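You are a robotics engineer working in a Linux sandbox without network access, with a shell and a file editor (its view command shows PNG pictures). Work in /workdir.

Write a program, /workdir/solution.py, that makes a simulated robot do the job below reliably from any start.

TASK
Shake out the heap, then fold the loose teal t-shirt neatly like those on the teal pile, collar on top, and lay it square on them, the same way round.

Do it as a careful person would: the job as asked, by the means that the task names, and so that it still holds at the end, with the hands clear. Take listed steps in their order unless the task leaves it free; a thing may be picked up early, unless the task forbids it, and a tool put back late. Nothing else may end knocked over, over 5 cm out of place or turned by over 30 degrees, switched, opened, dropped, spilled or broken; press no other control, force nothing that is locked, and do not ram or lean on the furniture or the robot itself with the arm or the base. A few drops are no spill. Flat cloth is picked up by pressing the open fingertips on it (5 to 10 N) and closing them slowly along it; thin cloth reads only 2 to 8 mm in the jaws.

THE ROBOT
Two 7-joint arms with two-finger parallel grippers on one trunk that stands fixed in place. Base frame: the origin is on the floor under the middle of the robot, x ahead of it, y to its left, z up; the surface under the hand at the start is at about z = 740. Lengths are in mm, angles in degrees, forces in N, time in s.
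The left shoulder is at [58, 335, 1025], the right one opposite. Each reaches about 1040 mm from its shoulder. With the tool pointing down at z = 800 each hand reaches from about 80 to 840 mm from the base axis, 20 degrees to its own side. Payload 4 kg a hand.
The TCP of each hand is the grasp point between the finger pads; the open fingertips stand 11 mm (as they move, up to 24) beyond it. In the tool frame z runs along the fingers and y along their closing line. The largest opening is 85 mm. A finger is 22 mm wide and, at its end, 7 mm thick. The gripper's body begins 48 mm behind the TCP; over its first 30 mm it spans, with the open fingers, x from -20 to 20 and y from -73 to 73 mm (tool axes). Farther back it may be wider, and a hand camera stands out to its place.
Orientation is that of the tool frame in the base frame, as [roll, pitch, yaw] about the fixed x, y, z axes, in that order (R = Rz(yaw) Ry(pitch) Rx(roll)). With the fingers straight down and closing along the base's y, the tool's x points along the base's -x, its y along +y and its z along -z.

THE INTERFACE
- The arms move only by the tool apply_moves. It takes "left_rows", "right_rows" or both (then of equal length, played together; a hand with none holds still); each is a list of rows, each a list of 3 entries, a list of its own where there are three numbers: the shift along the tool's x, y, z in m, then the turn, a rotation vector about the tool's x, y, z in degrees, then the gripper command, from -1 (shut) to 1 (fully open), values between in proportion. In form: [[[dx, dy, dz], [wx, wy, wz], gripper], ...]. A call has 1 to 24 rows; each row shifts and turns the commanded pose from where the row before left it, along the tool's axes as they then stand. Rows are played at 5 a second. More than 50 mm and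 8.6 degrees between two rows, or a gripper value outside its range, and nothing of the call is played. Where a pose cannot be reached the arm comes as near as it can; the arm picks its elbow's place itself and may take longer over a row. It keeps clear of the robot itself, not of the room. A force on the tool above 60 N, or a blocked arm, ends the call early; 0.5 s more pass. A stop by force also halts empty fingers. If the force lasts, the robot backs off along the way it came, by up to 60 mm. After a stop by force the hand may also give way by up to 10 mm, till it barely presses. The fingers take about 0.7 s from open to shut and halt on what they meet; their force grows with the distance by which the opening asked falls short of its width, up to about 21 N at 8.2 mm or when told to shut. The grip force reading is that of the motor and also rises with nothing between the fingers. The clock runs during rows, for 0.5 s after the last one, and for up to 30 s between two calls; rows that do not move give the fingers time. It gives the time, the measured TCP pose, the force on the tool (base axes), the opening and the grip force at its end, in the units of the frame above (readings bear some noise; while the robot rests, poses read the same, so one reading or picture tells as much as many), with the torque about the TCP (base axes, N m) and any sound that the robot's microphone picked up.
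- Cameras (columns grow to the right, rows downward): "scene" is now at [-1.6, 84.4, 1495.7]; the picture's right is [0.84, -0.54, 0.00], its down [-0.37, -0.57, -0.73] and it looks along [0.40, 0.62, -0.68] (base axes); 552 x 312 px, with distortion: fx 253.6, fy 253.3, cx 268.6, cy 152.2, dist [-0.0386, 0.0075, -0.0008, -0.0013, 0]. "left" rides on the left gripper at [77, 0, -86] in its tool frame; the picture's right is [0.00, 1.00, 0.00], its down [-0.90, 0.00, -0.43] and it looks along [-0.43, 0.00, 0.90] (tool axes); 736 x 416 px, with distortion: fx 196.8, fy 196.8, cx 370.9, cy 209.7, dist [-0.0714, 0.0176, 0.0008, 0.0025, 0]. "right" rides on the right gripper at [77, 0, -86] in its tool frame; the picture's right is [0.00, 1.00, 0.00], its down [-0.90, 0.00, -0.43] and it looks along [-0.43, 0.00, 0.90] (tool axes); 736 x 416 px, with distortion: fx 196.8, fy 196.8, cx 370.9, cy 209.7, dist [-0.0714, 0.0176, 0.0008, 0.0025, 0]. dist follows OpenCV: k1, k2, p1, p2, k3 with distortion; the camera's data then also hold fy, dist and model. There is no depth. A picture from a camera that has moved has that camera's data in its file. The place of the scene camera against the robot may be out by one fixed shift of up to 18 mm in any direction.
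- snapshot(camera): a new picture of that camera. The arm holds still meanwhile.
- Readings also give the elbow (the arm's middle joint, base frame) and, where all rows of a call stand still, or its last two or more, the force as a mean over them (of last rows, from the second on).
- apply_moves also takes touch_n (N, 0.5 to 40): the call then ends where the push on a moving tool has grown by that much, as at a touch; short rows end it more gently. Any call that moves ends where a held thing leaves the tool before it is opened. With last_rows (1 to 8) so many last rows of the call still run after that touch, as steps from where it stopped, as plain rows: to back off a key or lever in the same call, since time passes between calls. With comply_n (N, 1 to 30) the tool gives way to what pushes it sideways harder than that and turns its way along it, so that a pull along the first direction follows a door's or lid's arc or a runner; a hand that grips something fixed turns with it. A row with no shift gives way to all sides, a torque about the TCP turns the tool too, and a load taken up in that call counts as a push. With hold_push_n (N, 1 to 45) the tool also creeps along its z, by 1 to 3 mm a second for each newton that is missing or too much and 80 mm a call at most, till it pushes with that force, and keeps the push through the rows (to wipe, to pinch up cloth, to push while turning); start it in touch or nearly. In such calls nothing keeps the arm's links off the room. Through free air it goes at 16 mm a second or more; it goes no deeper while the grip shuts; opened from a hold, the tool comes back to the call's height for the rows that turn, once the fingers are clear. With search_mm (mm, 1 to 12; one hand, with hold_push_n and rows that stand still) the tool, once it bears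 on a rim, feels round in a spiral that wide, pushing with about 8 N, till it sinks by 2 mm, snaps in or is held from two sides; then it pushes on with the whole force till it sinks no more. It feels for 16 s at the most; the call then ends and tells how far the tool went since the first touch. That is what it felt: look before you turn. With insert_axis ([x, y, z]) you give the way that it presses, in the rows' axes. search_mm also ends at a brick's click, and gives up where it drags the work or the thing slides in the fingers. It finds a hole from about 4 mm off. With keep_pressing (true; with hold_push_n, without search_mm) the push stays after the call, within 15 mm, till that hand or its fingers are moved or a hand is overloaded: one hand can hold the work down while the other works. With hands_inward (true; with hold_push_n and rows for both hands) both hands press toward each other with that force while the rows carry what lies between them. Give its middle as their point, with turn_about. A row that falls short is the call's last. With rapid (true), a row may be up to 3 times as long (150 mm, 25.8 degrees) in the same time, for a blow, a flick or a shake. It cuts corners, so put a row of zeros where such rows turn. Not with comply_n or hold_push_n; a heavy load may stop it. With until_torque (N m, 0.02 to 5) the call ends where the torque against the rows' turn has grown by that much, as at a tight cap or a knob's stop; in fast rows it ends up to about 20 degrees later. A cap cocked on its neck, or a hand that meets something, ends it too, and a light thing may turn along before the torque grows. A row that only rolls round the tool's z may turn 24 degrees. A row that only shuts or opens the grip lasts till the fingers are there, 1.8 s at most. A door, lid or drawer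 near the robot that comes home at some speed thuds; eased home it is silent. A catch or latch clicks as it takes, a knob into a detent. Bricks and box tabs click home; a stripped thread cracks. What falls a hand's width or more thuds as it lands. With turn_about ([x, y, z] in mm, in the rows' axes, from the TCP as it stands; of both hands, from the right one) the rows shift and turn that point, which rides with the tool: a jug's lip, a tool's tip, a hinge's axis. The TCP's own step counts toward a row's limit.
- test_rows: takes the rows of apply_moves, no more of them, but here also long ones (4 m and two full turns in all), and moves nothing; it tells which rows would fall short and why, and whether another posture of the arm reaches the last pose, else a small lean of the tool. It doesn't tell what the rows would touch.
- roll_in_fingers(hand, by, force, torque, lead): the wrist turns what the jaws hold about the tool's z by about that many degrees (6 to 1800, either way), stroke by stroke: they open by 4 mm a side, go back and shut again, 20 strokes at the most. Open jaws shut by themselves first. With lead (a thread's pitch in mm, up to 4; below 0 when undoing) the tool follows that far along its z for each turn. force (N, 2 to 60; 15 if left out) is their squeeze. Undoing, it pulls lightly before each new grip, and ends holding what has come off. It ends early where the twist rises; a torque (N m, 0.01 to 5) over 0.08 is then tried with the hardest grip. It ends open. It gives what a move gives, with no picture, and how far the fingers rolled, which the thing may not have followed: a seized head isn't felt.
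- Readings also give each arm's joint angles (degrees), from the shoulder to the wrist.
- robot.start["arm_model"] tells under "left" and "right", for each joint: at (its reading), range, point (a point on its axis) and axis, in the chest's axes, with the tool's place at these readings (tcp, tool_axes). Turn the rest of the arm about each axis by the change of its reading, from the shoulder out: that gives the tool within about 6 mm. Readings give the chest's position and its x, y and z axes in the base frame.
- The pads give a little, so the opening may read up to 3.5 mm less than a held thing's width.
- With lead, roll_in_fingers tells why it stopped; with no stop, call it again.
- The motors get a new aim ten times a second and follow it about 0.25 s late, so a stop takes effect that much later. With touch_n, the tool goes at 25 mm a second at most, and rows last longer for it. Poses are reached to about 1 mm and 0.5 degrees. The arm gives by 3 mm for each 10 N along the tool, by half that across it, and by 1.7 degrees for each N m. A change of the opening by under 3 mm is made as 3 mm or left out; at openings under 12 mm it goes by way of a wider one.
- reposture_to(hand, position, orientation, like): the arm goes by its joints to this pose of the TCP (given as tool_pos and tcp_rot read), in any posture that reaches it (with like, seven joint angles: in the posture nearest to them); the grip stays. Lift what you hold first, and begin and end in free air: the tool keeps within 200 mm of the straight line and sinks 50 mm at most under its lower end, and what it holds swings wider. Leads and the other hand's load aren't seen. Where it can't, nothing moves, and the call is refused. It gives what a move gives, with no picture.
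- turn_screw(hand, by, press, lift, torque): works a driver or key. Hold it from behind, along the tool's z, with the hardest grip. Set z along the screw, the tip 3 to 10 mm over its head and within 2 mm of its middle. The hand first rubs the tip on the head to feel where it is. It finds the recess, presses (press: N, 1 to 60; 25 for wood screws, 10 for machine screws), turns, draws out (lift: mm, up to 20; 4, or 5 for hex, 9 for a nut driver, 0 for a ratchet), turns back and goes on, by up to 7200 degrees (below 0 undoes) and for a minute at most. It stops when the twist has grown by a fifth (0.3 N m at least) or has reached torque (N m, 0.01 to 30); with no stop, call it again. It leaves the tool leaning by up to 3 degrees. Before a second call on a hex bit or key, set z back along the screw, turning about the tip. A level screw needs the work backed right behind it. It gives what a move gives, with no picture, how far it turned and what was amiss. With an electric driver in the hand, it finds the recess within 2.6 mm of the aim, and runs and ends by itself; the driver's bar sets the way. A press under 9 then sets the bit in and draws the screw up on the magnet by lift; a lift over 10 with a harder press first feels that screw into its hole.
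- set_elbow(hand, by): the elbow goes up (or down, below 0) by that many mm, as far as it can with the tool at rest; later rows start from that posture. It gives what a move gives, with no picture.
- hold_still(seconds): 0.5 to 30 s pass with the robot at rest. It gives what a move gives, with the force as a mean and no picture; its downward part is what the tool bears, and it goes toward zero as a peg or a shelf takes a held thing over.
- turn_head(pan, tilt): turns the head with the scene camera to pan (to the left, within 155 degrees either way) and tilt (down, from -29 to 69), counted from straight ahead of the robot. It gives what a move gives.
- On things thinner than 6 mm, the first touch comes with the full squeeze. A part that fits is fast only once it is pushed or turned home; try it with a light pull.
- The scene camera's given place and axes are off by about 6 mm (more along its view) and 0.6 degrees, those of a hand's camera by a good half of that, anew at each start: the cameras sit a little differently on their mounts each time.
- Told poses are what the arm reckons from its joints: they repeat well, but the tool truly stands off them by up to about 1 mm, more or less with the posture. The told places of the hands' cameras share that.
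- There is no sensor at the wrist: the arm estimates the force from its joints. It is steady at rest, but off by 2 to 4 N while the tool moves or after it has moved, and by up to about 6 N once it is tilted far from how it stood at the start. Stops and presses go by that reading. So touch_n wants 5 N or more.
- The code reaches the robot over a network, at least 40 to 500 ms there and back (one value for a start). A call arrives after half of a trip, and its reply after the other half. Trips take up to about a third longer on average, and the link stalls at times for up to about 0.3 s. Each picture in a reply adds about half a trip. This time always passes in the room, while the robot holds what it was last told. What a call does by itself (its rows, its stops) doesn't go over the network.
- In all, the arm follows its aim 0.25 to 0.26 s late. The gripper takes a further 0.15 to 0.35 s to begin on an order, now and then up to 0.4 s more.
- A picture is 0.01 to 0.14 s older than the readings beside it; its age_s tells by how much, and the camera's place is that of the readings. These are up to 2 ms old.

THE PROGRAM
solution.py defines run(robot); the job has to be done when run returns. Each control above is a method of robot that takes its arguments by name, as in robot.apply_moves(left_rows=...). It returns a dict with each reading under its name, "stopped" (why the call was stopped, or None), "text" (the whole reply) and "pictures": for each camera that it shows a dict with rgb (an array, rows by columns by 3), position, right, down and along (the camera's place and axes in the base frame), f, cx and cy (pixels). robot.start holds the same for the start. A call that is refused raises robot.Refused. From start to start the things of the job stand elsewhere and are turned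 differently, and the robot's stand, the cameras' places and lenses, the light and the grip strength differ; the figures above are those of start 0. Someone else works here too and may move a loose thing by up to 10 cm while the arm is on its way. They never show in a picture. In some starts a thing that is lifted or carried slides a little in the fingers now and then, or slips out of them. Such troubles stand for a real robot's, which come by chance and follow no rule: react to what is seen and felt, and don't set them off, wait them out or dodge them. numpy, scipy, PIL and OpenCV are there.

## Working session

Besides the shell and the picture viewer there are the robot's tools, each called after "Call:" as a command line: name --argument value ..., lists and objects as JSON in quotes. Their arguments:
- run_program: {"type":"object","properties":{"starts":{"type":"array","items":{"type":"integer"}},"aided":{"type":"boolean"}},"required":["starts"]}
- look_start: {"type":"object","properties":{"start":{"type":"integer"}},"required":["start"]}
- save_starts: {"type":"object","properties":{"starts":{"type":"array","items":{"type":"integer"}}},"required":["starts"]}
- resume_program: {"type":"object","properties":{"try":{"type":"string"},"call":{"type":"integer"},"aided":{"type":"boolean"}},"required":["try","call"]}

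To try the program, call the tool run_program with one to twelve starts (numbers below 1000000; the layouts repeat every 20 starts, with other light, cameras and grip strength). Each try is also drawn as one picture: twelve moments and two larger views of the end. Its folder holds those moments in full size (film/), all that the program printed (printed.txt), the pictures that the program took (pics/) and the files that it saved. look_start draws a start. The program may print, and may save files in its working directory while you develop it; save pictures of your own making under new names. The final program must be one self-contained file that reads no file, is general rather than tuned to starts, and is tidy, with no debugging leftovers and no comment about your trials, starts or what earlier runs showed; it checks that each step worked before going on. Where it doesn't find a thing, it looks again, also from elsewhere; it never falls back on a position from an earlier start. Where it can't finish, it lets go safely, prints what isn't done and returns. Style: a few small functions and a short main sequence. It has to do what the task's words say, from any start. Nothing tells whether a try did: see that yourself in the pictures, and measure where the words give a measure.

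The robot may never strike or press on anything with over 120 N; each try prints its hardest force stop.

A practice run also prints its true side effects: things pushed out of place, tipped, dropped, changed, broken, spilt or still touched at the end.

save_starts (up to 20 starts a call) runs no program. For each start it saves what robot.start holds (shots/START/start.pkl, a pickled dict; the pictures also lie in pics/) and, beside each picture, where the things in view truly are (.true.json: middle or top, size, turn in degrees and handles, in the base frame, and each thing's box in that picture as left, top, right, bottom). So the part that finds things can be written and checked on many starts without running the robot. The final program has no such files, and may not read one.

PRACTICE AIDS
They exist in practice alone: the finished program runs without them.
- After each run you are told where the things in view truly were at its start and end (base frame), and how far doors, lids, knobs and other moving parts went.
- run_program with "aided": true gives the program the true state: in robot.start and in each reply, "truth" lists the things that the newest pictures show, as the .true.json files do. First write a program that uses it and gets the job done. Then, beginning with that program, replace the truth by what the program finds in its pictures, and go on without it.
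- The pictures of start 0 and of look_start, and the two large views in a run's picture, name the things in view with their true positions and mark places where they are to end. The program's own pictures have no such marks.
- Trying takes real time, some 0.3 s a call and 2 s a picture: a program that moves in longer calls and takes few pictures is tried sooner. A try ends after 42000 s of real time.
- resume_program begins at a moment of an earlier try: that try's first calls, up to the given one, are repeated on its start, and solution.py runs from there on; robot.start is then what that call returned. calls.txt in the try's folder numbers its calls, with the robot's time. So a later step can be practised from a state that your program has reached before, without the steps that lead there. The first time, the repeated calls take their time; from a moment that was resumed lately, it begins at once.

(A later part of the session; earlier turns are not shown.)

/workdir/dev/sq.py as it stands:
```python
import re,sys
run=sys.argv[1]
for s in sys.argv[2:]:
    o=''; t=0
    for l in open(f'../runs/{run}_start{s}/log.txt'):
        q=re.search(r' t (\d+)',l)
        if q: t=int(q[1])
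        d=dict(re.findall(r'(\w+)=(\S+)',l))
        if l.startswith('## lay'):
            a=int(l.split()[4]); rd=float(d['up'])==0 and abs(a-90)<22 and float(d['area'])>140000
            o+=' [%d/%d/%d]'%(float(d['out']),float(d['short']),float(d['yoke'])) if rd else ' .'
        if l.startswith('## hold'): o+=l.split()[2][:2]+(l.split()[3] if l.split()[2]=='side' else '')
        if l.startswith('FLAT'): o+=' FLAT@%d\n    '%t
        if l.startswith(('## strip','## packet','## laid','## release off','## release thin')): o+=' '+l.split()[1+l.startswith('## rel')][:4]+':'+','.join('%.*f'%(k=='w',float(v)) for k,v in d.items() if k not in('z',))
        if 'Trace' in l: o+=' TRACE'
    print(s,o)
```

```bash
cd /workdir/dev; sed -n 420,910p main.py
```

```text
    return True


def lift_edges(arms, edges, least=0.8):
    """Lifts the pinched edges a little; lets them go again unless each is so thick in the jaws."""
    hands = HANDS[:len(edges)]
    arms.reach({hand: [shifted(arms.aim[hand], up=25)] for hand in hands}, step=26)
    if arms.holding(hands, least):
        return True
    note('release thin', corners=[], w=min(arms.state[h + '_grip_width'] for h in hands))
    arms.reach({hand: [shifted(arms.aim[hand], up=-11)] for hand in hands}, step=26)
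    let_go(arms, hands, -np.mean([inward for _, inward in edges], axis=0))
    return False


def pinch(arms, edges, yaws, opening=42, depth=NIP, dip=0, force=9, least=0.8):
    """Takes the cloth at one or two (edge, inward), the first with the left hand; tells whether they hold it."""
    nips = {hand: nip(hand, *edge, *stance, opening, depth, dip)
            for (hand, stance), edge in zip(square_on(edges, yaws)[0].items(), edges)}
    return gather(arms, nips, force) and lift_edges(arms, edges, least)


def pinch_in_turn(arms, edges, yaws, opening, depth, dip, force, least):
    """As pinch, for edges close together: the right hand pinches more upright, then leans aside for the left one."""
    stance, (yaw, lean) = square_on(edges, yaws)[0].values()
    left = nip('left', *edges[0], *stance, opening, depth, dip)
    right, aside = (nip('right', *edges[1], yaw, lean * share, opening, depth, dip) for share in (UPRIGHT, 1))
    arms.reach({'left': [shifted(left[0], (0, 110), 170)], 'right': [clear_of('right', right[0])]})
    if not gather(arms, {'right': right}, force):
        return False
    arms.reach({'right': [shifted(arms.aim['right'], up=8), aside[1]]}, step=25)
    gather(arms, {'left': left}, force)
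    return lift_edges(arms, edges, least)


def pinch_layers(arms, how, pose, way, ends, places, depth, dip, least):
    """Pinches all layers at the hem end (way -1) or the collar end (1); deeper if the first pinch is too thin."""
    edges = [(placed(edge, pose), turned((-way, 0), pose[2])) for edge in zip(ends, places)]
    return (how(arms, edges, (-180, -180), depth + 22, depth, dip, 19, least)
            or how(arms, edges, (-180, -180), depth + 36, depth + 13, dip, 21, 0.8))


def let_go(arms, hands=HANDS, away=(0, 0)):
    """Opens the fingers, brushes the pinched edge away from the rest of the cloth and lifts them."""
    note('release', corners=[*arms.tips()[:, :2], np.multiply(away, 100)], h=arms.tips()[0, 2])
    ways = {}
    for hand in hands:
        loose, end = shifted(arms.aim[hand], opening=20), shifted(arms.aim[hand], np.multiply(away, 52), opening=48)
        wide = shifted(end, up=18, opening=80)
        ways[hand] = [loose, (loose + end) / 2, end, end, shifted(end, up=48), shifted(wide, up=97), clear_of(hand, wide)]
    arms.reach(ways, step=49)


def carry(arms, path, **options):
    """Leads both hands through steps of (left tip, right tip); they turn with the line between them."""
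    ways, start = {hand: [] for hand in HANDS}, heading(np.subtract(*arms.tips()))
    for tips in path:
        turn, choices = (heading(tips[0] - tips[1]) - start + 180) % 360 - 180, {}
        for hand, tip in zip(HANDS, tips + (0, 0, TABLE)):
            leans = np.mgrid[-30:31:3, -30:31:3].reshape(2, -1).T + easy_lean(hand, tip)
            choices[hand] = (tip, np.full(len(leans), arms.aim[hand][3] + turn), leans, 0)
        for (hand, (yaw, lean)), tip in zip(postures(choices)[0].items(), tips):
            ways[hand].append(spot(hand, tip[:2], tip[2], yaw, 0, lean))
    return arms.reach(ways, **options) and arms.holding()


def bar(x, y, angle, height, span, rise=0):
    """The two tips at the ends of a line that runs along y at angle 0; the left one is higher by rise."""
    half = np.array([*turned((0, np.sqrt(span ** 2 - rise ** 2)), angle), rise]) / 2
    return np.array([x, y, height]) + [half, -half]


def skew(left, right):
    return (heading(left - right) + 90) % 360 - 180


def laid_out(points, pose, height):
    """Tips at a height over points in the frame of a pose."""
    return np.c_[placed(points, pose), np.broadcast_to(height, len(points))]


# ---------------------------------------------------------------- shaking out

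def pick_heap(arms, centre, base=0):
    """Nips a few layers at the top of a heap with the left hand; tells whether it holds them."""
    for height in (45, 30, 15, 4):
        way = spot('left', centre, base + height, -180, 45)
        shut = shifted(way, opening=0)
        arms.reach({'left': [shifted(way, up=90)]})
        arms.reach({'left': [way, shut, shut, shut, shifted(shut, up=90)]}, step=45, grip_step=23)
        if arms.holding(['left']):
            return True
    return False


def trail(arms):
    """Shakes the shirt out from the left hand and trails it on the table, its lowest tip first."""
    top, end = np.array([850, 440]), np.array([360, -20])
    arms.reach({'left': [spot('left', (arms.aim['left'][:2] + top) / 2, 420), spot('left', top - (60, 0), 560)]})
    arms.reach({'left': [spot('left', top - (60, y), 560) for y in (120, 0, 120, 0)]}, step=125)
    arms.reach({'left': [spot('left', top, 500), spot('left', end + (top - end) * .25, 60), spot('left', end, 12)]},
               step=65)
    let_go(arms, ['left'], unit(end - top))


def spread_yaws(edges):
    return skew(edges[0][0], edges[1][0]) / 2 - np.array([175, 140])


def awkward(edges):
    """How hard it is to take two edges, the first with the left hand, and to spread the shirt by them."""
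    return 60 * square_on(edges, spread_yaws(edges))[1] + 4 * max(abs(skew(edges[0][0], edges[1][0])) - 100, 0)


def spread(arms, edges, least, most=np.inf, rise=0, slant=0, depth=NIP):
    """Lifts the shirt by two edges, held so far apart, shakes it and draws it onto the table."""
    if not pinch(arms, edges, spread_yaws(edges), depth=depth):
        return
    (left, right), apart = arms.tips()[:, :2], norm(edges[0][0] - edges[1][0])
    span = norm(left - right) + np.clip(apart, least, most) - apart
    low = np.array([*(left + right) / 2, skew(left, right), 30, norm(left - right), 0])
    high = np.array([720, MIDDLE, 0, 510, span, rise])
    carry(arms, [bar(*(low + (high - low) * (f, f, f, f ** .7, f, f))) for f in (.2, .45, .7, 1)])
    carry(arms, [bar(*(high + (x, 0, 0, x / 3, 0, 0))) for x in (-110, 0, -110, 0)], step=125)
    carry(arms, [bar(x, MIDDLE, slant, height, span, rise * height / 470)
                 for x, height in ((880, 470), (880, 460), (468, 50), (364, 9))], step=60)
    let_go(arms, HANDS, (-1, 0))


# Places to pinch on the shirt's side y > 0: where they lie, the way they jut, a step along the edge, inward.
MARKS = {'sleeve': [(358, 268), (0, 1), (0, 0), (0, -1)],
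         'shoulder': [(400, 198), (5, 3), (0, 0), (-1, 0)],
         'side': [(0, 174), (-1, 1), (14, 0), (0, -1)],
         'hem': [(0, 174), (-1, 1), (0, -14), (1, 0)]}


def find_marks(patch, pose, marks, shrink=1):
    """The (edge, inward) at each (name, side) of the shirt, and how far they lie out of place."""
    edges, off = [], 0
    for name, side in marks:
        due, outward, aside, inward = turned(np.multiply(MARKS[name], (1, side)) * [(shrink, 1), *[(1, 1)] * 3], pose[2])
        corner = patch.corner(due + pose[:2], outward)
        edges.append((corner + aside, inward))
        off += max(norm(corner - due - pose[:2]) - 15, 0)
    return edges, off


def best_hold(patch, pose, shrink, taken):
    """Of a shirt that lies fairly open: the hold that brings it nearest to face down, collar to the left."""
    holds = []
    for side in (1, -1):
        face = side * (-1 if patch.face_up else 1)
        for name, marks, detour, how in (
                ('side %d' % face, [('sleeve', side), ('side', side)], 50 * (face < 0), side_hold()),
                ('top', [('shoulder', side), ('shoulder', -side)], 90 + 30 * (face > 0), (400,)),
                ('hem', [('hem', side), ('hem', -side)], 90 + 30 * (face > 0), (312,))):
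            edges, off = find_marks(patch, pose, marks, shrink)
            holds.append((off + detour + awkward(edges) + 45 * taken[-3:].count(name), name, edges, how))
    return min(holds, key=lambda hold: hold[0])[1:]


def next_corners(patch, taken):
    """The corners to lift a crumpled shirt by, so that it opens further: none, one or two."""
    apart = norm(patch.rim[:, None] - patch.rim, axis=2)
    ends = patch.rim[list(np.unravel_index(np.argmax(apart), apart.shape))]
    depth = np.abs((patch.rim - ends[0]) @ turned(unit(ends[1] - ends[0]), 90))
    if apart.max() < 380 and taken[-1:] != ['heap']:
        return 'heap', []
    if depth.max() > 180 and apart.max() > 470 and taken[-2:] != ['corner'] * 2:
        far = patch.rim[np.argmax(depth)]
        return 'corner', [far, min(ends, key=lambda end: abs(norm(end - far) - 370))]
    if taken[-1:] == ['tip'] and apart.max() > 480:
        return 'ends', list(ends)
    return 'tip', [max(ends, key=sum)]


def open_up(arms, patch, taken):
    """Lifts, shakes and lays the shirt once, by the hold that opens it most; gives the hold's name."""
    pose, score, shrink = max(((*fit(patch, SHIRT * (k, 1)), k) for k in (1, .9, .8)), key=lambda found: found[1])
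    if patch.area > 125000 or (score > .37 and patch.area > 100000):
        name, edges, how = best_hold(patch, pose, shrink, taken)
        note('hold %s' % name, corners=[edge[0] for edge in edges], score=score, shrink=shrink, cost=awkward(edges))
        spread(arms, edges, *how)
        return name
    name, corners = next_corners(patch, taken)
    edges = [(corner, patch.inward(corner)) for corner in corners]
    note('hold %s' % name, corners=corners, score=score)
    if len(edges) == 2:
        spread(arms, min(edges, edges[::-1], key=awkward), 372, depth=34)
    elif pinch(arms, edges, [-170], depth=34) if edges else pick_heap(arms, patch.centre):
        trail(arms)
    return name


def lay_flat(arms, pile):
    """Works the shirt until it lies flat and face down, collar to the left; gives its patch and pose."""
    taken, near_misses = [], 0
    while arms.state['time'] < LAST_LAY:
        patch = find_shirt(arms, pile)
        pose, score = fit(patch, SHIRT)
        error = max(misfit(patch, SHIRT, pose)[0] - 5, misfit(patch, BODY, pose)[1])
        yoke = misfit(patch, BODY[BODY[:, 0] > 300], pose)[1]
        note('lay', patch, pose, SHIRT, score=score, out=misfit(patch, SHIRT, pose)[0], short=misfit(patch, BODY, pose)[1], yoke=yoke, area=patch.area, up=patch.face_up)
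        ready = not patch.face_up and 68 < pose[2] < 102 and patch.area > 140000
        allowance = 3 * min(near_misses, 5) if arms.may_retry() else 20 + 10 * near_misses
        if ready and error < 18 + allowance and yoke < 15 + .6 * allowance:
            return patch, pose
        near_misses += ready
        taken.append(open_up(arms, patch, [] if ready and near_misses % 6 else taken))
    raise Trouble('the shirt would not lie flat')


# ---------------------------------------------------------------- folding

def arc(starts, goals, rise):
    """The steps of two tips that carry a flap over and set it down."""
    path = []
    for angle in np.linspace(0, np.pi, 9)[1:]:
        tips = starts + (goals - starts) * (1 - np.cos(angle)) / 2
        height = rise * norm(goals - starts, axis=1) / 2 * np.sin(angle) ** (1.5 if angle > 1.6 else 1)
        path.append(np.c_[tips[:, :2], np.maximum(height, goals[:, 2] + 12 * (angle < 3))])
    return path


def fold_side(arms, patch, pose, side):
    """Folds a side with its sleeve onto the back."""
    edges = find_marks(patch, pose, [('sleeve', side), ('side', side)])[0]
    if pinch(arms, edges, (-120, -120)):
        sleeve, corner = local(arms.tips()[:, :2], pose)
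        along = np.clip(patch.ends(pose, -1, [60 * side])[0] + 16, corner[0] - 15, corner[0])
        across = side * np.clip(210 - side * corner[1], 44, 75)
        goals = laid_out(np.array([(sleeve[0], side * SLEEVE), (along, across)]), pose, (19 + 3 * side, 15))
        carry(arms, arc(arms.tips(), goals, .8), step=45)
        let_go(arms, HANDS, turned((0, -side), pose[2]))


def fold_sides(arms, patch, pose, pile):
    """Folds both sides in; gives the strip's patch and pose, or None if it is not straight."""
    for side in (-1, 1):
        for _ in range(2):
            fold_side(arms, patch, pose, side)
            patch = find_shirt(arms, pile, 5)
            note('side', patch, pose, SHIRT, z=5)
            if max(side * local(patch.rim, pose)[:, 1]) < 190:
                break
    hem, chest = (placed((x, patch.sides(pose, x).mean()), pose) for x in (60, 380))
    pose = np.array([*hem, heading(chest - hem)])
    pose[:2] = placed((collar_end(patch, pose) - COLLAR, 0), pose)
    out, width = misfit(patch, STRIP, pose)[0], np.ptp(patch.sides(pose, 380))
    note('strip', patch, pose, STRIP, z=5, out=out, width=width, hemwidth=np.ptp(patch.sides(pose, 60)), hem=patch.ends(pose, -1, (-50, 0, 50)).mean())
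    straight = out < 22 + SLACK and abs(width - WIDTH + 7) < 21 + SLACK
    return (patch, pose) if straight or not arms.may_retry() else None


def collar_end(patch, pose):
    return np.median(patch.ends(pose, 1, range(-60, 61, 10)))


def follow_collar(arms, pose, near_side):
    """The pose of the strip as the right camera shows its collar end, while the hands hold its hem."""
    for patch in patches(arms.robot.snapshot(camera='right')['pictures']['right'], 6):
        shift = np.array([collar_end(patch, pose) - COLLAR, patch.sides(pose, 400)[1] - near_side])
        note('collar', patch, pose, STRIP, z=6, along=shift[0], across=shift[1], width=np.ptp(patch.sides(pose, 400)))
        if norm(shift) < 60:
            return np.array([*placed(shift, pose), pose[2]])
    return pose


def fold_half(arms, patch, pose):
    """Draws the strip by its hem into reach of both hands and folds the hem up to the collar.

    Gives the pose of the folded shirt, or None."""
    sides, near_side = patch.sides(pose, 35), patch.sides(pose, 400)[1]
    places = sides.mean() + np.array([-1, 1]) * max(np.ptp(sides) / 2 - 15, 74)
    if not pinch_layers(arms, pinch, pose, -1, patch.ends(pose, -1, places), places, HEM_DEPTH, 12, 2.5):
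        return None
    held = local(arms.tips()[:, :2], pose)
    drag = (placed((COLLAR, 0), pose)[1] - (MIDDLE - 22)) / np.sin(np.radians(pose[2]))
    pose = np.array([*placed((-drag, 0), pose), pose[2]])
    carry(arms, [laid_out(held - (22, 0), pose, 25)], step=30)
    starts, goals = arms.tips(), np.c_[[HEM_GOAL] * 2, places - places.mean()]
    carry(arms, arc(starts, laid_out(goals, pose, 24), .9)[:4], step=45)
    pose = follow_collar(arms, pose, near_side)
    done = carry(arms, arc(starts, laid_out(goals, pose, 24), .9)[4:], step=45)
    let_go(arms, HANDS, turned((1, 0), pose[2]))
    return np.array([*placed((352, 0), pose), pose[2]]) if done else None


def find_packet(arms, near, pile):
    """The patch and pose of the folded shirt, or None if it is not square."""
    patch = look_closely(arms, near, 12, most=pile[1] - MARGIN)
    if patch is None:
        return None
    pose = fit(patch, PACKET, np.array([*patch.centre, near[2]]))[0]
    length, width = np.ptp(local(patch.rim, pose), axis=0)
    note('packet', patch, pose, PACKET, z=12, out=misfit(patch, PACKET, pose)[0], length=length, width=width)
    square = misfit(patch, PACKET, pose)[0] < 30 + SLACK and abs(length - LENGTH - 8) < 23 + SLACK and abs(width - WIDTH) < 23 + SLACK
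    return (patch, pose) if square or not arms.may_retry() else None


# ---------------------------------------------------------------- stacking

def slide_pile(arms, pose, goal):
    """Pushes the pile sideways with the open left hand, on a smooth curve from one pose to another."""
    side = np.sign(local(pose[:2], goal)[1])
    span = norm(goal[:2] - pose[:2])
    ends = [turned((0, -side * span), end[2]) for end in (pose, goal)]
    curve = CubicHermiteSpline([0, 1], [pose[:2], goal[:2]], ends)

    def behind(part, gap=0):
        ahead = unit(curve(part, 1))
        angle = (heading(ahead) + side * 90 + 180) % 360 - 180
        point = curve(part) - ahead * (WIDTH / 2 + 11 + gap)
        leans = np.arange(45)[:, None] * turned((0, 1), angle)
        lean = leans[np.argmin(strain('left', np.array([*point, TABLE]), leans))]
        return spot('left', point, resting(lean) + (3 if side > 0 else PUSH), angle - 180 + 90 * side, 85, lean)

    first, last = behind(0, 40), behind(1, 35)
    arms.reach({'left': [shifted(first, up=140), shifted(first, up=48)]})
    if side < 0: peek('left')
    if arms.move({'left': [first]}, step=30, touch_n=14):
        arms.reach({'left': [behind(0, 10)] + [behind(part) for part in np.linspace(0, 1, int(span / 22) + 2)]}, step=30)
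        arms.reach({'left': [last]}, step=49)
    arms.reach({'left': [shifted(arms.aim['left'], up=140)]}, step=49)


def move_pile(arms, pose, goal, height):
    """Slides the pile, which stands so high, to a goal; gives its pose there, or None if it cannot be made out."""
    for _ in range(3):
        slide_pile(arms, pose, goal)
        pose = find_pile(arms, goal, min(pose[1], goal[1]) - MARGIN, height)
        if pose is None or abs(pose[1] - goal[1]) < 35:
            return pose
    raise Trouble('the pile would not slide')


def work_pose(home, packet):
    """Where the pile is to stand while the shirt is laid on it: beside the shirt, in reach of both hands."""
    run = home[1] - (packet[1] + 2 * MARGIN)
    straight = home[0] + run * np.tan(np.radians(home[2]))
    wanted = np.degrees(np.arctan2(np.clip(straight, 465, 510) - home[0], run))
    bearing = home[2] + np.clip(wanted - home[2], -run / 22, run / 22)
    return np.array([home[0] + run * np.tan(np.radians(bearing)), home[1] - run, 2 * bearing - home[2]])


def print_place(patch, pile):
    """The x of the top of a folded shirt's print and the y of its middle, in the frame of the pile."""
    marks = local(patch.print, pile)
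    top = np.percentile(marks[:, 0], 97)
    return np.array([top, marks[marks[:, 0] > top - 80, 1].mean()])


def sight_print(arms, pile, height):
    """The place of the print on top of the pile as the head camera shows it, or nan."""
    found = patches(arms.robot.snapshot(camera='scene')['pictures']['scene'], height, True, pile[1] - MARGIN)
    return next((print_place(patch, pile) for patch in found if patch.face_up), np.full(2, np.nan))


def laying_path(pile, hang, span, along=0, aside=0):
    """The steps that draw the hanging shirt onto the pile, fold first, with the fold brought aside to the left."""
    pose = np.array([*placed((hang - LENGTH / 2 - 5 + along, 0), pile), pile[2] - np.degrees(aside / hang)])
    steps = ((-hang - 50, hang + 28), (-hang - 48, hang - 20), (-hang * .68 - 6, hang * .8),
             (-hang * .24 - 6, hang * .47), (-20, 45), (0, FINAL))
    return [bar(*placed((x, 0), pose), pose[2], PILE_HEIGHT + height, span) for x, height in steps]


def lay_on_pile(arms, pile, hang, span, due):
    """Lays the hanging shirt down, once more if its print lies aside of its due place, and draws it up to there."""
    path = laying_path(pile, hang, span)
    here, there = ([*tips.mean(0)[:2], skew(*tips), path[0][0, 2], span] for tips in (arms.tips(), path[0]))
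    if not (carry(arms, [bar(*step) for step in np.linspace(here, there, 5)], step=45) and carry(arms, path[1:], step=32)):
        return False
    short, aside = np.nan_to_num(due - sight_print(arms, pile, PILE_HEIGHT + 36))
    note('release off', corners=[], short=short, aside=aside)
    if abs(aside) > 11 or short < -11:
        path = laying_path(pile, hang, span, np.clip(short - 10, -30, 0), np.clip(.8 * aside, -30, 30))
        if not (carry(arms, [path[3], path[2], path[0]], step=45) and carry(arms, path[1:], step=32)):
            return False
        short, aside = np.nan_to_num(due - sight_print(arms, pile, PILE_HEIGHT + 36))
        note('release off', corners=[], short=short, aside=aside)
    done = carry(arms, [path[-1] + (*turned((np.clip(short, 0, 35), 0), pile[2]), 0)], step=20)
    note('release off', corners=[], **dict(zip(('short', 'aside'), due - sight_print(arms, pile, PILE_HEIGHT + 36))))
    return done


def put_on_pile(arms, packet, pile):
    """Lifts the folded shirt by its open end and lays it on the pile, turned over; tells whether it got there."""
    due, places = sight_print(arms, pile, PILE_HEIGHT) + (12, -4), (-74, 74)
    patch, pose = find_packet(arms, packet, pile) or (None, None)
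    if not patch or not pinch_layers(arms, pinch_in_turn, pose, 1, [patch.ends(pose, 1, places).mean()] * 2, places, 47, 8, 4.25):
        return False
    peek('left', 'right')
    held = local(arms.tips()[:, :2], pose) + [(0, -STRETCH), (0, STRETCH)]
    hang, span = held[:, 0].mean() - local(patch.rim, pose)[:, 0].min(), norm(held[0] - held[1])
    lift = [laid_out(held - (hang * (1 - np.cos(a)), 0), pose, 25 + hang * np.sin(a)) for a in np.radians([20, 45, 70, 90])]
    if carry(arms, lift, step=45) and lay_on_pile(arms, pile, hang, span, due):
        let_go(arms, HANDS, turned((1, 0), pile[2]))
        return True
    carry(arms, [arms.tips() * (1, 1, 0) + (0, 0, 400), *(bar(560, 40, -40, height, span) for height in (400, 40))])
    let_go(arms)
    return False


def lies_neatly(arms, pile):
    """Whether the shirt lies on the pile with its edges on the pile's and its print in the middle."""
    patch = look_closely(arms, pile, PILE_HEIGHT + 14)
    if patch is None or not patch.face_up:
        return False
    overhang = (np.abs(local(patch.rim, pile)) - (LENGTH / 2 + 4, WIDTH / 2 + 4)).max()
    top, middle = print_place(patch, pile)
    note('laid', patch, pile, PACKET, z=55, out=overhang, top=top, middle=middle)
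    return overhang < 20 and abs(top + 2) < 19 and abs(middle - 3) < 17


def stack(arms, packet, home):
    """Draws the pile up, lays the folded shirt on it and slides it back; tells whether the shirt lies well.

    A shirt that does not is taken off again."""
    goal = work_pose(home, packet)
    pile = move_pile(arms, home, goal, PILE_HEIGHT - 8)
    laid = pile is not None and put_on_pile(arms, packet, pile)
    neat = laid and lies_neatly(arms, pile)
    back = move_pile(arms, goal if pile is None else pile, home + (0, 5, 0), PILE_HEIGHT + 14)
    if back is not None and (norm(back[:2] - home[:2]) > 45 or abs(back[2] - home[2]) > 25):
        raise Trouble('the pile is not back in its place')
    if neat and back is not None:
        return True
    if not arms.may_retry():
        raise Trouble('the shirt does not lie neatly on the pile')
    if (laid or back is None) and pick_heap(arms, home[:2], PILE_HEIGHT + 4):
        trail(arms)
    return False


# ---------------------------------------------------------------- the job

def locate_pile(arms, near=None):
    pose = find_pile(arms, near)
    if pose is None:
        raise Trouble('the pile is not to be seen')
    return pose


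def clear_pile(arms):
    """The pose of the pile. If it cannot be told from the heap, the heap is first drawn away."""
    pile = find_pile(arms)
    if pile is None:
        cloth = find_shirt(arms, None, 20).inside
        if pick_heap(arms, cloth[cloth[:, 1] < cloth[:, 1].min() + 170].mean(0)):
            trail(arms)
    return locate_pile(arms) if pile is None else pile


def fold_and_stack(arms):
    """Does the job; after a step that has gone wrong the shirt is shaken out afresh."""
    arms.robot.turn_head(pan=18, tilt=48)
    pile = clear_pile(arms)
    while True:
        strip = fold_sides(arms, *lay_flat(arms, pile), pile)
        near = fold_half(arms, *strip) if strip else None
        packet = near is not None and find_packet(arms, near, pile)
        if packet:
            pile = locate_pile(arms, pile)
            if stack(arms, packet[1], pile):
                return


def run(robot):
    arms = Arms(robot)
    try:
        fold_and_stack(arms)
        print('The shirt lies folded on the pile.')
    except (Trouble, robot.Refused) as trouble:
        print('Not done:', trouble)
        let_go(arms, [hand for hand in HANDS if arms.aim[hand][4] < 10])


SLACK, HEM_GOAL, HEM_DEPTH, SLEEVE, FINAL, PUSH, UPRIGHT, STRETCH = 0, 420, 38, -3, 22, 3, .5, 4


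def side_hold():
    return 358, 358, 40, 9


def peek(*cameras):
    pass


def note(*things, **named):
    pass
```

```bash
cd /workdir/dev; cat hook.py x1.py; diff main_r015.py main_r016.py
```

```text
# ---- development hooks
import os, re, time
LOG = open('log.txt', 'w', buffering=1); START = int(re.search(r'start(\d+)', os.getcwd()).group(1)); SEEN = {'n': 0}
def log(*a, end='\n'): print(*a, file=LOG, end=end)
def ints(v): return ' '.join('%d' % round(float(x)) for x in np.ravel(v))
class Logged:
    def __init__(s, robot): s.r = robot; s.start = robot.start; s.Refused = robot.Refused; s.t = 0; s.n = 0
    def __getattr__(s, name):
        def call(**kw):
            t = time.time(); r = getattr(s.r, name)(**kw); s.n += 1
            if name == 'snapshot':
                SEEN['pic'] = r['pictures'][kw['camera']]; log('c%d snap' % s.n, end=' ')
                for x in r.get('truth') or []:
                    if x['name'] == 'teal t-shirt': SEEN['truth'] = x; log('truth', [ints(c) for c in x['own_corners']], 'neck', ints(x['neck']), 'open', x['lies_open'], 'top', x.get('top_z'), end=' ')
                    elif x['name'].startswith('folded'): log('pile', ints(x['centre']), x['yaw'] + 90, end=' ')
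                log(); return r
            log('c%d' % s.n, name[:9] * (name != 'apply_moves'), len(kw.get('left_rows', kw.get('right_rows', []))), 'real %.0f dt %.1f t %.0f' % (time.time() - t, r['time'] - s.t, r['time']), end=' '); s.t = r['time']
            for h in HANDS:
                if h + '_rows' in kw or kw.get('hand') == h: log('|', h[0].upper(), ints(r[h + '_tool_pos']), 'F', ints(r[h + '_wrist_force']), 'w', r[h + '_grip_width'], 'T', ints(np.multiply(r.get(h + '_torque', 0), 100)), 'q', ints(r[h + '_joint angles']), end=' ')
            extra = [l for l in r.get('text', '').split('\n') if l and not re.match(r'(time|left_|right_|chest|head|left joints|right joints|taken|truth|pictures)', l)]
            log(); extra and log('   NOTE', ' / '.join(extra)[:260]); return r
        return call
def note(what, patch=None, pose=None, outline=None, corners=None, **named):
    if what == 'lay': SEEN['lay'] = named
    log('##', what, '' if pose is None else ints(pose), '' if corners is None else [ints(c) for c in corners], ' '.join('%s=%.2f' % kv for kv in named.items()))
    px = lambda p: np.int32((np.asarray(p) - CORNER) / CELL)
    if patch is not None:
        SEEN['n'] += 1; im = SEEN['im'] = top_view(SEEN['pic'], named.get('z', 3)).copy(); SEEN['c'] = patch.centre; SEEN['text'] = '%d.%d %s ' % (START, SEEN['n'], what) + ' '.join(('%.2f' if k == 'score' else '%.0f') % named[k] for k in ('score', 'out', 'short') if k in named)
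        if outline is not None:
            for a, b in zip(outline, np.roll(outline, 1, 0)):
                for p in px(placed(np.linspace(a, b, 2 + int(norm(a - b) / 7)), pose)): im[p[1] % 560, p[0] % 350] = 255, 60, 60
        for i, c in enumerate(SEEN.get('truth', {}).get('own_corners', [])): cv2.circle(im, tuple(map(int, px(c[:2]))), 2, (255, 160, 0) if i < 2 else (255, 0, 255), -1)
    if 'im' in SEEN and not what.startswith('release') and (patch is not None or corners is not None):
        for c in corners if corners is not None else []: cv2.circle(SEEN['im'], tuple(map(int, px(c))), 6, (255, 255, 0), 1)
        j = int(np.clip((SEEN['c'][1] + 180) / CELL - 150, 0, 260)); im = np.ascontiguousarray(SEEN['im'][j:j + 300, 10:290].transpose(1, 0, 2)[::-1, ::-1])
        cv2.putText(im, SEEN['text'], (3, 13), 0, .45, (255, 255, 0)); cv2.imwrite('v%02d.png' % SEEN['n'], im[..., ::-1])
def peek(*cameras):
    keep = SEEN.get('pic')
    for c in cameras: SEEN['robot'].snapshot(camera=c)
    SEEN['pic'] = keep


real_run = run
def run(robot):
    global LAST_RETRY, LAST_LAY, lay_flat, HEM_GOAL, spread, UPRIGHT, STRETCH
    if os.environ.get('LAYERS'): HEM_GOAL = 430
    UPRIGHT, STRETCH = [.15, .6][START % 2], [3, 7][START // 2 % 2]
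    LAST_RETRY, LAST_LAY = 0, 335
    Arms.may_retry = lambda s: SEEN['phase'] == 'lay' and s.state['time'] < 285
    log('VARIANT', UPRIGHT, STRETCH)
    rng = np.random.default_rng(START); plain_spread = spread
    def spread(arms, edges, *how, **named):
        if len(how) == 4:
            lay = SEEN['lay']; hem = not lay['up'] and lay['yoke'] < 20 and lay['area'] > 140000
            options = [(40, 9), (64, 9), (64, 13), (86, 13)] if hem else [(40, 9), (15, 9), (60, 9)]
            rise, slant = options[rng.integers(len(options))]; how = (358, 358, rise, slant)
            log('## release side', 'span=358 slant=%d rise=%d apart=%d' % (slant, rise, norm(edges[0][0] - edges[1][0])))
        plain_spread(arms, edges, *how, **named)
    plain = lay_flat
    def lay_flat(*a):
        if SEEN.get('phase') == 'fold' and r.t > 270: raise Trouble('no time for another attempt')
        SEEN['phase'] = 'lay'
        found = plain(*a); SEEN['phase'] = 'fold'; log('FLAT', SEEN['n']); return found
    r = SEEN['robot'] = Logged(robot)
    try: real_run(r)
    except Exception:
        import traceback; log(traceback.format_exc())
372a373
>     """The largest teal thing to the right of the pile, or anywhere while the pile is not known."""
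374c375
<         found = patches(look(arms, over), height, most=pile[1] - MARGIN + 12)
---
>         found = patches(look(arms, over), height, most=np.inf if pile is None else pile[1] - MARGIN + 12)
382c383
< def square_on(edges, yaws, hands=HANDS):
---
> def square_on(edges, yaws):
385c386
<     for hand, (edge, inward), liked in zip(hands, edges, yaws):
---
>     for hand, (edge, inward), liked in zip(HANDS, edges, yaws):
442,447c443,448
<     """As pinch, for edges close together: the right hand pinches upright, then leans aside for the left one."""
<     stances, upright = square_on(edges, yaws)[0], square_on(edges[1:], yaws[1:], ['right'])[0]['right']
<     left, first, aside = (nip(hand, *edge, *stance, opening, depth, dip) for hand, edge, stance in (
<         ('left', edges[0], stances['left']), ('right', edges[1], upright), ('right', edges[1], stances['right'])))
<     arms.reach({'left': [shifted(left[0], (0, 110), 170)], 'right': [clear_of('right', first[0])]})
<     if not gather(arms, {'right': first}, force):
---
>     """As pinch, for edges close together: the right hand pinches more upright, then leans aside for the left one."""
>     stance, (yaw, lean) = square_on(edges, yaws)[0].values()
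>     left = nip('left', *edges[0], *stance, opening, depth, dip)
>     right, aside = (nip('right', *edges[1], yaw, lean * share, opening, depth, dip) for share in (UPRIGHT, 1))
>     arms.reach({'left': [shifted(left[0], (0, 110), 170)], 'right': [clear_of('right', right[0])]})
>     if not gather(arms, {'right': right}, force):
574c575
<                 ('hem', [('hem', side), ('hem', -side)], 90 + 30 * (face > 0), (325,))):
---
>                 ('hem', [('hem', side), ('hem', -side)], 90 + 30 * (face > 0), (312,))):
598c599
<     if patch.area > 125000 or (score > .45 and patch.area > 100000):
---
>     if patch.area > 125000 or (score > .37 and patch.area > 100000):
623,624c624,625
<         allowance = 5 * min(near_misses, 4) if arms.may_retry() else 20 + 10 * near_misses
<         if ready and error < 24 + allowance and yoke < 17 + .6 * allowance:
---
>         allowance = 3 * min(near_misses, 5) if arms.may_retry() else 20 + 10 * near_misses
>         if ready and error < 18 + allowance and yoke < 15 + .6 * allowance:
627c628
<         taken.append(open_up(arms, patch, [] if ready and near_misses % 4 else taken))
---
>         taken.append(open_up(arms, patch, [] if ready and near_misses % 6 else taken))
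649c650
<         across = side * np.clip(204 - side * corner[1], 40, 62)
---
>         across = side * np.clip(210 - side * corner[1], 44, 75)
700c701
<     carry(arms, arc(starts, laid_out(goals, pose, 26), .9)[:4], step=45)
---
>     carry(arms, arc(starts, laid_out(goals, pose, 24), .9)[:4], step=45)
702c703
<     done = carry(arms, arc(starts, laid_out(goals, pose, 26), .9)[4:], step=45)
---
>     done = carry(arms, arc(starts, laid_out(goals, pose, 24), .9)[4:], step=45)
715c716
<     square = misfit(patch, PACKET, pose)[0] < 26 + SLACK and abs(length - LENGTH - 8) < 20 + SLACK and abs(width - WIDTH) < 22 + SLACK
---
>     square = misfit(patch, PACKET, pose)[0] < 30 + SLACK and abs(length - LENGTH - 8) < 23 + SLACK and abs(width - WIDTH) < 23 + SLACK
737a739
>     if side < 0: peek('left')
767c769
<     return top, marks[marks[:, 0] > top - 80, 1].mean()
---
>     return np.array([top, marks[marks[:, 0] > top - 80, 1].mean()])
771c773
<     """The y of the print on top of the pile as the head camera shows it, or nan."""
---
>     """The place of the print on top of the pile as the head camera shows it, or nan."""
773c775
<     return next((print_place(patch, pile)[1] for patch in found if patch.face_up), np.nan)
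---
>     return next((print_place(patch, pile) for patch in found if patch.face_up), np.full(2, np.nan))
776c778
< def laying_path(pile, hang, span, aside):
---
> def laying_path(pile, hang, span, along=0, aside=0):
778c780
<     pose = np.array([*placed((hang - LENGTH / 2 + 9, 0), pile), pile[2] - np.degrees(aside / hang)])
---
>     pose = np.array([*placed((hang - LENGTH / 2 - 5 + along, 0), pile), pile[2] - np.degrees(aside / hang)])
784,786c786,788
< def lay_on_pile(arms, pile, hang, span, sighted):
<     """Lays the hanging shirt down, and once more if its print misses the place of the one sighted under it."""
<     path = laying_path(pile, hang, span, 0)
---
> def lay_on_pile(arms, pile, hang, span, due):
>     """Lays the hanging shirt down, once more if its print lies aside of its due place, and draws it up to there."""
>     path = laying_path(pile, hang, span)
790,797c792,802
<     off = sight_print(arms, pile, PILE_HEIGHT + 36) - sighted + 2
<     note('release off', corners=[], off=off, sighted=sighted)
<     if abs(off) > 11:
<         path = laying_path(pile, hang, span, -np.clip(.8 * off, -30, 30))
<         done = carry(arms, [path[3], path[2], path[0]], step=45) and carry(arms, path[1:], step=32)
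<         note('release off', corners=[], off=sight_print(arms, pile, PILE_HEIGHT + 36) - sighted + 2)
<         return done
<     return True
---
>     short, aside = np.nan_to_num(due - sight_print(arms, pile, PILE_HEIGHT + 36))
>     note('release off', corners=[], short=short, aside=aside)
>     if abs(aside) > 11 or short < -11:
>         path = laying_path(pile, hang, span, np.clip(short - 10, -30, 0), np.clip(.8 * aside, -30, 30))
>         if not (carry(arms, [path[3], path[2], path[0]], step=45) and carry(arms, path[1:], step=32)):
>             return False
>         short, aside = np.nan_to_num(due - sight_print(arms, pile, PILE_HEIGHT + 36))
>         note('release off', corners=[], short=short, aside=aside)
>     done = carry(arms, [path[-1] + (*turned((np.clip(short, 0, 35), 0), pile[2]), 0)], step=20)
>     note('release off', corners=[], **dict(zip(('short', 'aside'), due - sight_print(arms, pile, PILE_HEIGHT + 36))))
>     return done
802c807
<     sighted, places = sight_print(arms, pile, PILE_HEIGHT), (-74, 74)
---
>     due, places = sight_print(arms, pile, PILE_HEIGHT) + (12, -4), (-74, 74)
804c809
<     if not patch or not pinch_layers(arms, pinch_in_turn, pose, 1, [patch.ends(pose, 1, places).mean()] * 2, places, 47, DIP, 4.25):
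---
>     if not patch or not pinch_layers(arms, pinch_in_turn, pose, 1, [patch.ends(pose, 1, places).mean()] * 2, places, 47, 8, 4.25):
807,808c812,813
<     held, fold = local(arms.tips()[:, :2], pose), local(patch.rim, pose)[:, 0].min()
<     hang, span = held[:, 0].mean() - fold, norm(held[0] - held[1])
---
>     held = local(arms.tips()[:, :2], pose) + [(0, -STRETCH), (0, STRETCH)]
>     hang, span = held[:, 0].mean() - local(patch.rim, pose)[:, 0].min(), norm(held[0] - held[1])
810,811c815
<     carry(arms, lift[:2], step=45); peek('left', 'right', 'scene'); lift = lift[2:]
<     if carry(arms, lift, step=45) and lay_on_pile(arms, pile, hang, span, sighted):
---
>     if carry(arms, lift, step=45) and lay_on_pile(arms, pile, hang, span, due):
827c831
<     return overhang < 20 and abs(top) < 24 and abs(middle + 2) < 22
---
>     return overhang < 20 and abs(top + 2) < 19 and abs(middle - 3) < 17
858a863,872
> def clear_pile(arms):
>     """The pose of the pile. If it cannot be told from the heap, the heap is first drawn away."""
>     pile = find_pile(arms)
>     if pile is None:
>         cloth = find_shirt(arms, None, 20).inside
>         if pick_heap(arms, cloth[cloth[:, 1] < cloth[:, 1].min() + 170].mean(0)):
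>             trail(arms)
>     return locate_pile(arms) if pile is None else pile
> 
> 
862c876
<     pile = locate_pile(arms)
---
>     pile = clear_pile(arms)
883c897
< SLACK, HEM_GOAL, HEM_DEPTH, SLEEVE, FINAL, PUSH, DIP = 0, 413, 38, -3, 22, 3, 8
---
> SLACK, HEM_GOAL, HEM_DEPTH, SLEEVE, FINAL, PUSH, UPRIGHT, STRETCH = 0, 420, 38, -3, 22, 3, .5, 4
887c901
<     return 352, 352, 40, 9
---
>     return 358, 358, 40, 9
```

```bash
cd /workdir/dev; python sq.py 016 60 62 63 66 68 69 2>&1 | cut -c1-400 | head -120; cat pk.py | head -30
```

```text
60  .he .ti .en .co .to .si1 [8/6/4] FLAT@168
     stri:16,211,200,-1 pack:28,250,229 pack:28,249,229 thin:3.6 off:20,-10 off:2,-10 laid:20,3,11
62  .he .ti .en .co .to .si1 [17/12/4] FLAT@162
     stri:8,198,190,6 pack:16,243,217 pack:15,244,217 off:-41,12 off:-56,47 off:-57,44 laid:23,-34,10
63  .he .ti .en .to .si-1 .si1 .si1 [70/85/85]si1 [22/41/4]si1 [14/34/2]si1 [11/36/11]si1 [24/29/29]si1 [12/34/34] FLAT@304
     stri:8,190,189,17 pack:22,234,222 pack:20,234,219 off:17,-7 off:2,-6 laid:12,-5,14
66  .he .ti .en .co .to .si1 [42/48/48]si1 [9/8/8] FLAT@185
     stri:13,203,205,4 pack:26,249,228 pack:30,249,231 off:-63,68 off:0,0 off:nan,nan
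68  .he .ti .en .co .si-1 .si1 [20/59/5]si1 [16/46/4]si1 [8/40/7]si1 [6/18/6] FLAT@241
     stri:8,199,201,5 pack:15,244,218 pack:16,243,218 off:95,52 off:101,28 off:67,16 laid:17,130,-3
69  .he .ti .ti .ti .en .si-1 .si-1 .si-1 thin:0.0 .si1 .si1 .si1 [14/37/-4] FLAT@304
     stri:8,213,194,4 pack:24,237,225 pack:24,236,224 off:17,-7 off:1,-4 laid:17,1,9
# pk.py RUN idx,idx.. starts : pictures taken after the last packet view (idx counted from there)
import sys,glob,re,cv2,numpy as np,tv
run=sys.argv[1]; R=[]
for s in sys.argv[3:]:
    last=[e for e in tv.lays(run,s) if e[1]=='packet'][-1][2]
    F=sorted(glob.glob(f'/workdir/runs/{run}_start{s}/pics/*.png')); k=[i for i,f in enumerate(F) if f.split('/')[-1][:3]==last.split('/')[-1][:3]][0]
    for j in map(int,sys.argv[2].split(',')):
        if k+j>=len(F): continue
        f=F[k+j]; im=cv2.imread(f)
        im=cv2.resize(im[110:240,150:320],(380,290)) if 'scene' in f else cv2.resize(im[20:384,130:606],(380,290))
        im=np.clip(im*(115/np.median(im)),0,255).astype(np.uint8); cv2.putText(im,s+' '+f.split('/')[-1][:-4],(3,14),0,.5,(0,255,255)); R.append(im)
R+=[R[0]*0]*(-len(R)%5); cv2.imwrite('/tmp/a.jpg',np.vstack([np.hstack(R[i:i+5]) for i in range(0,len(R),5)]))
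```

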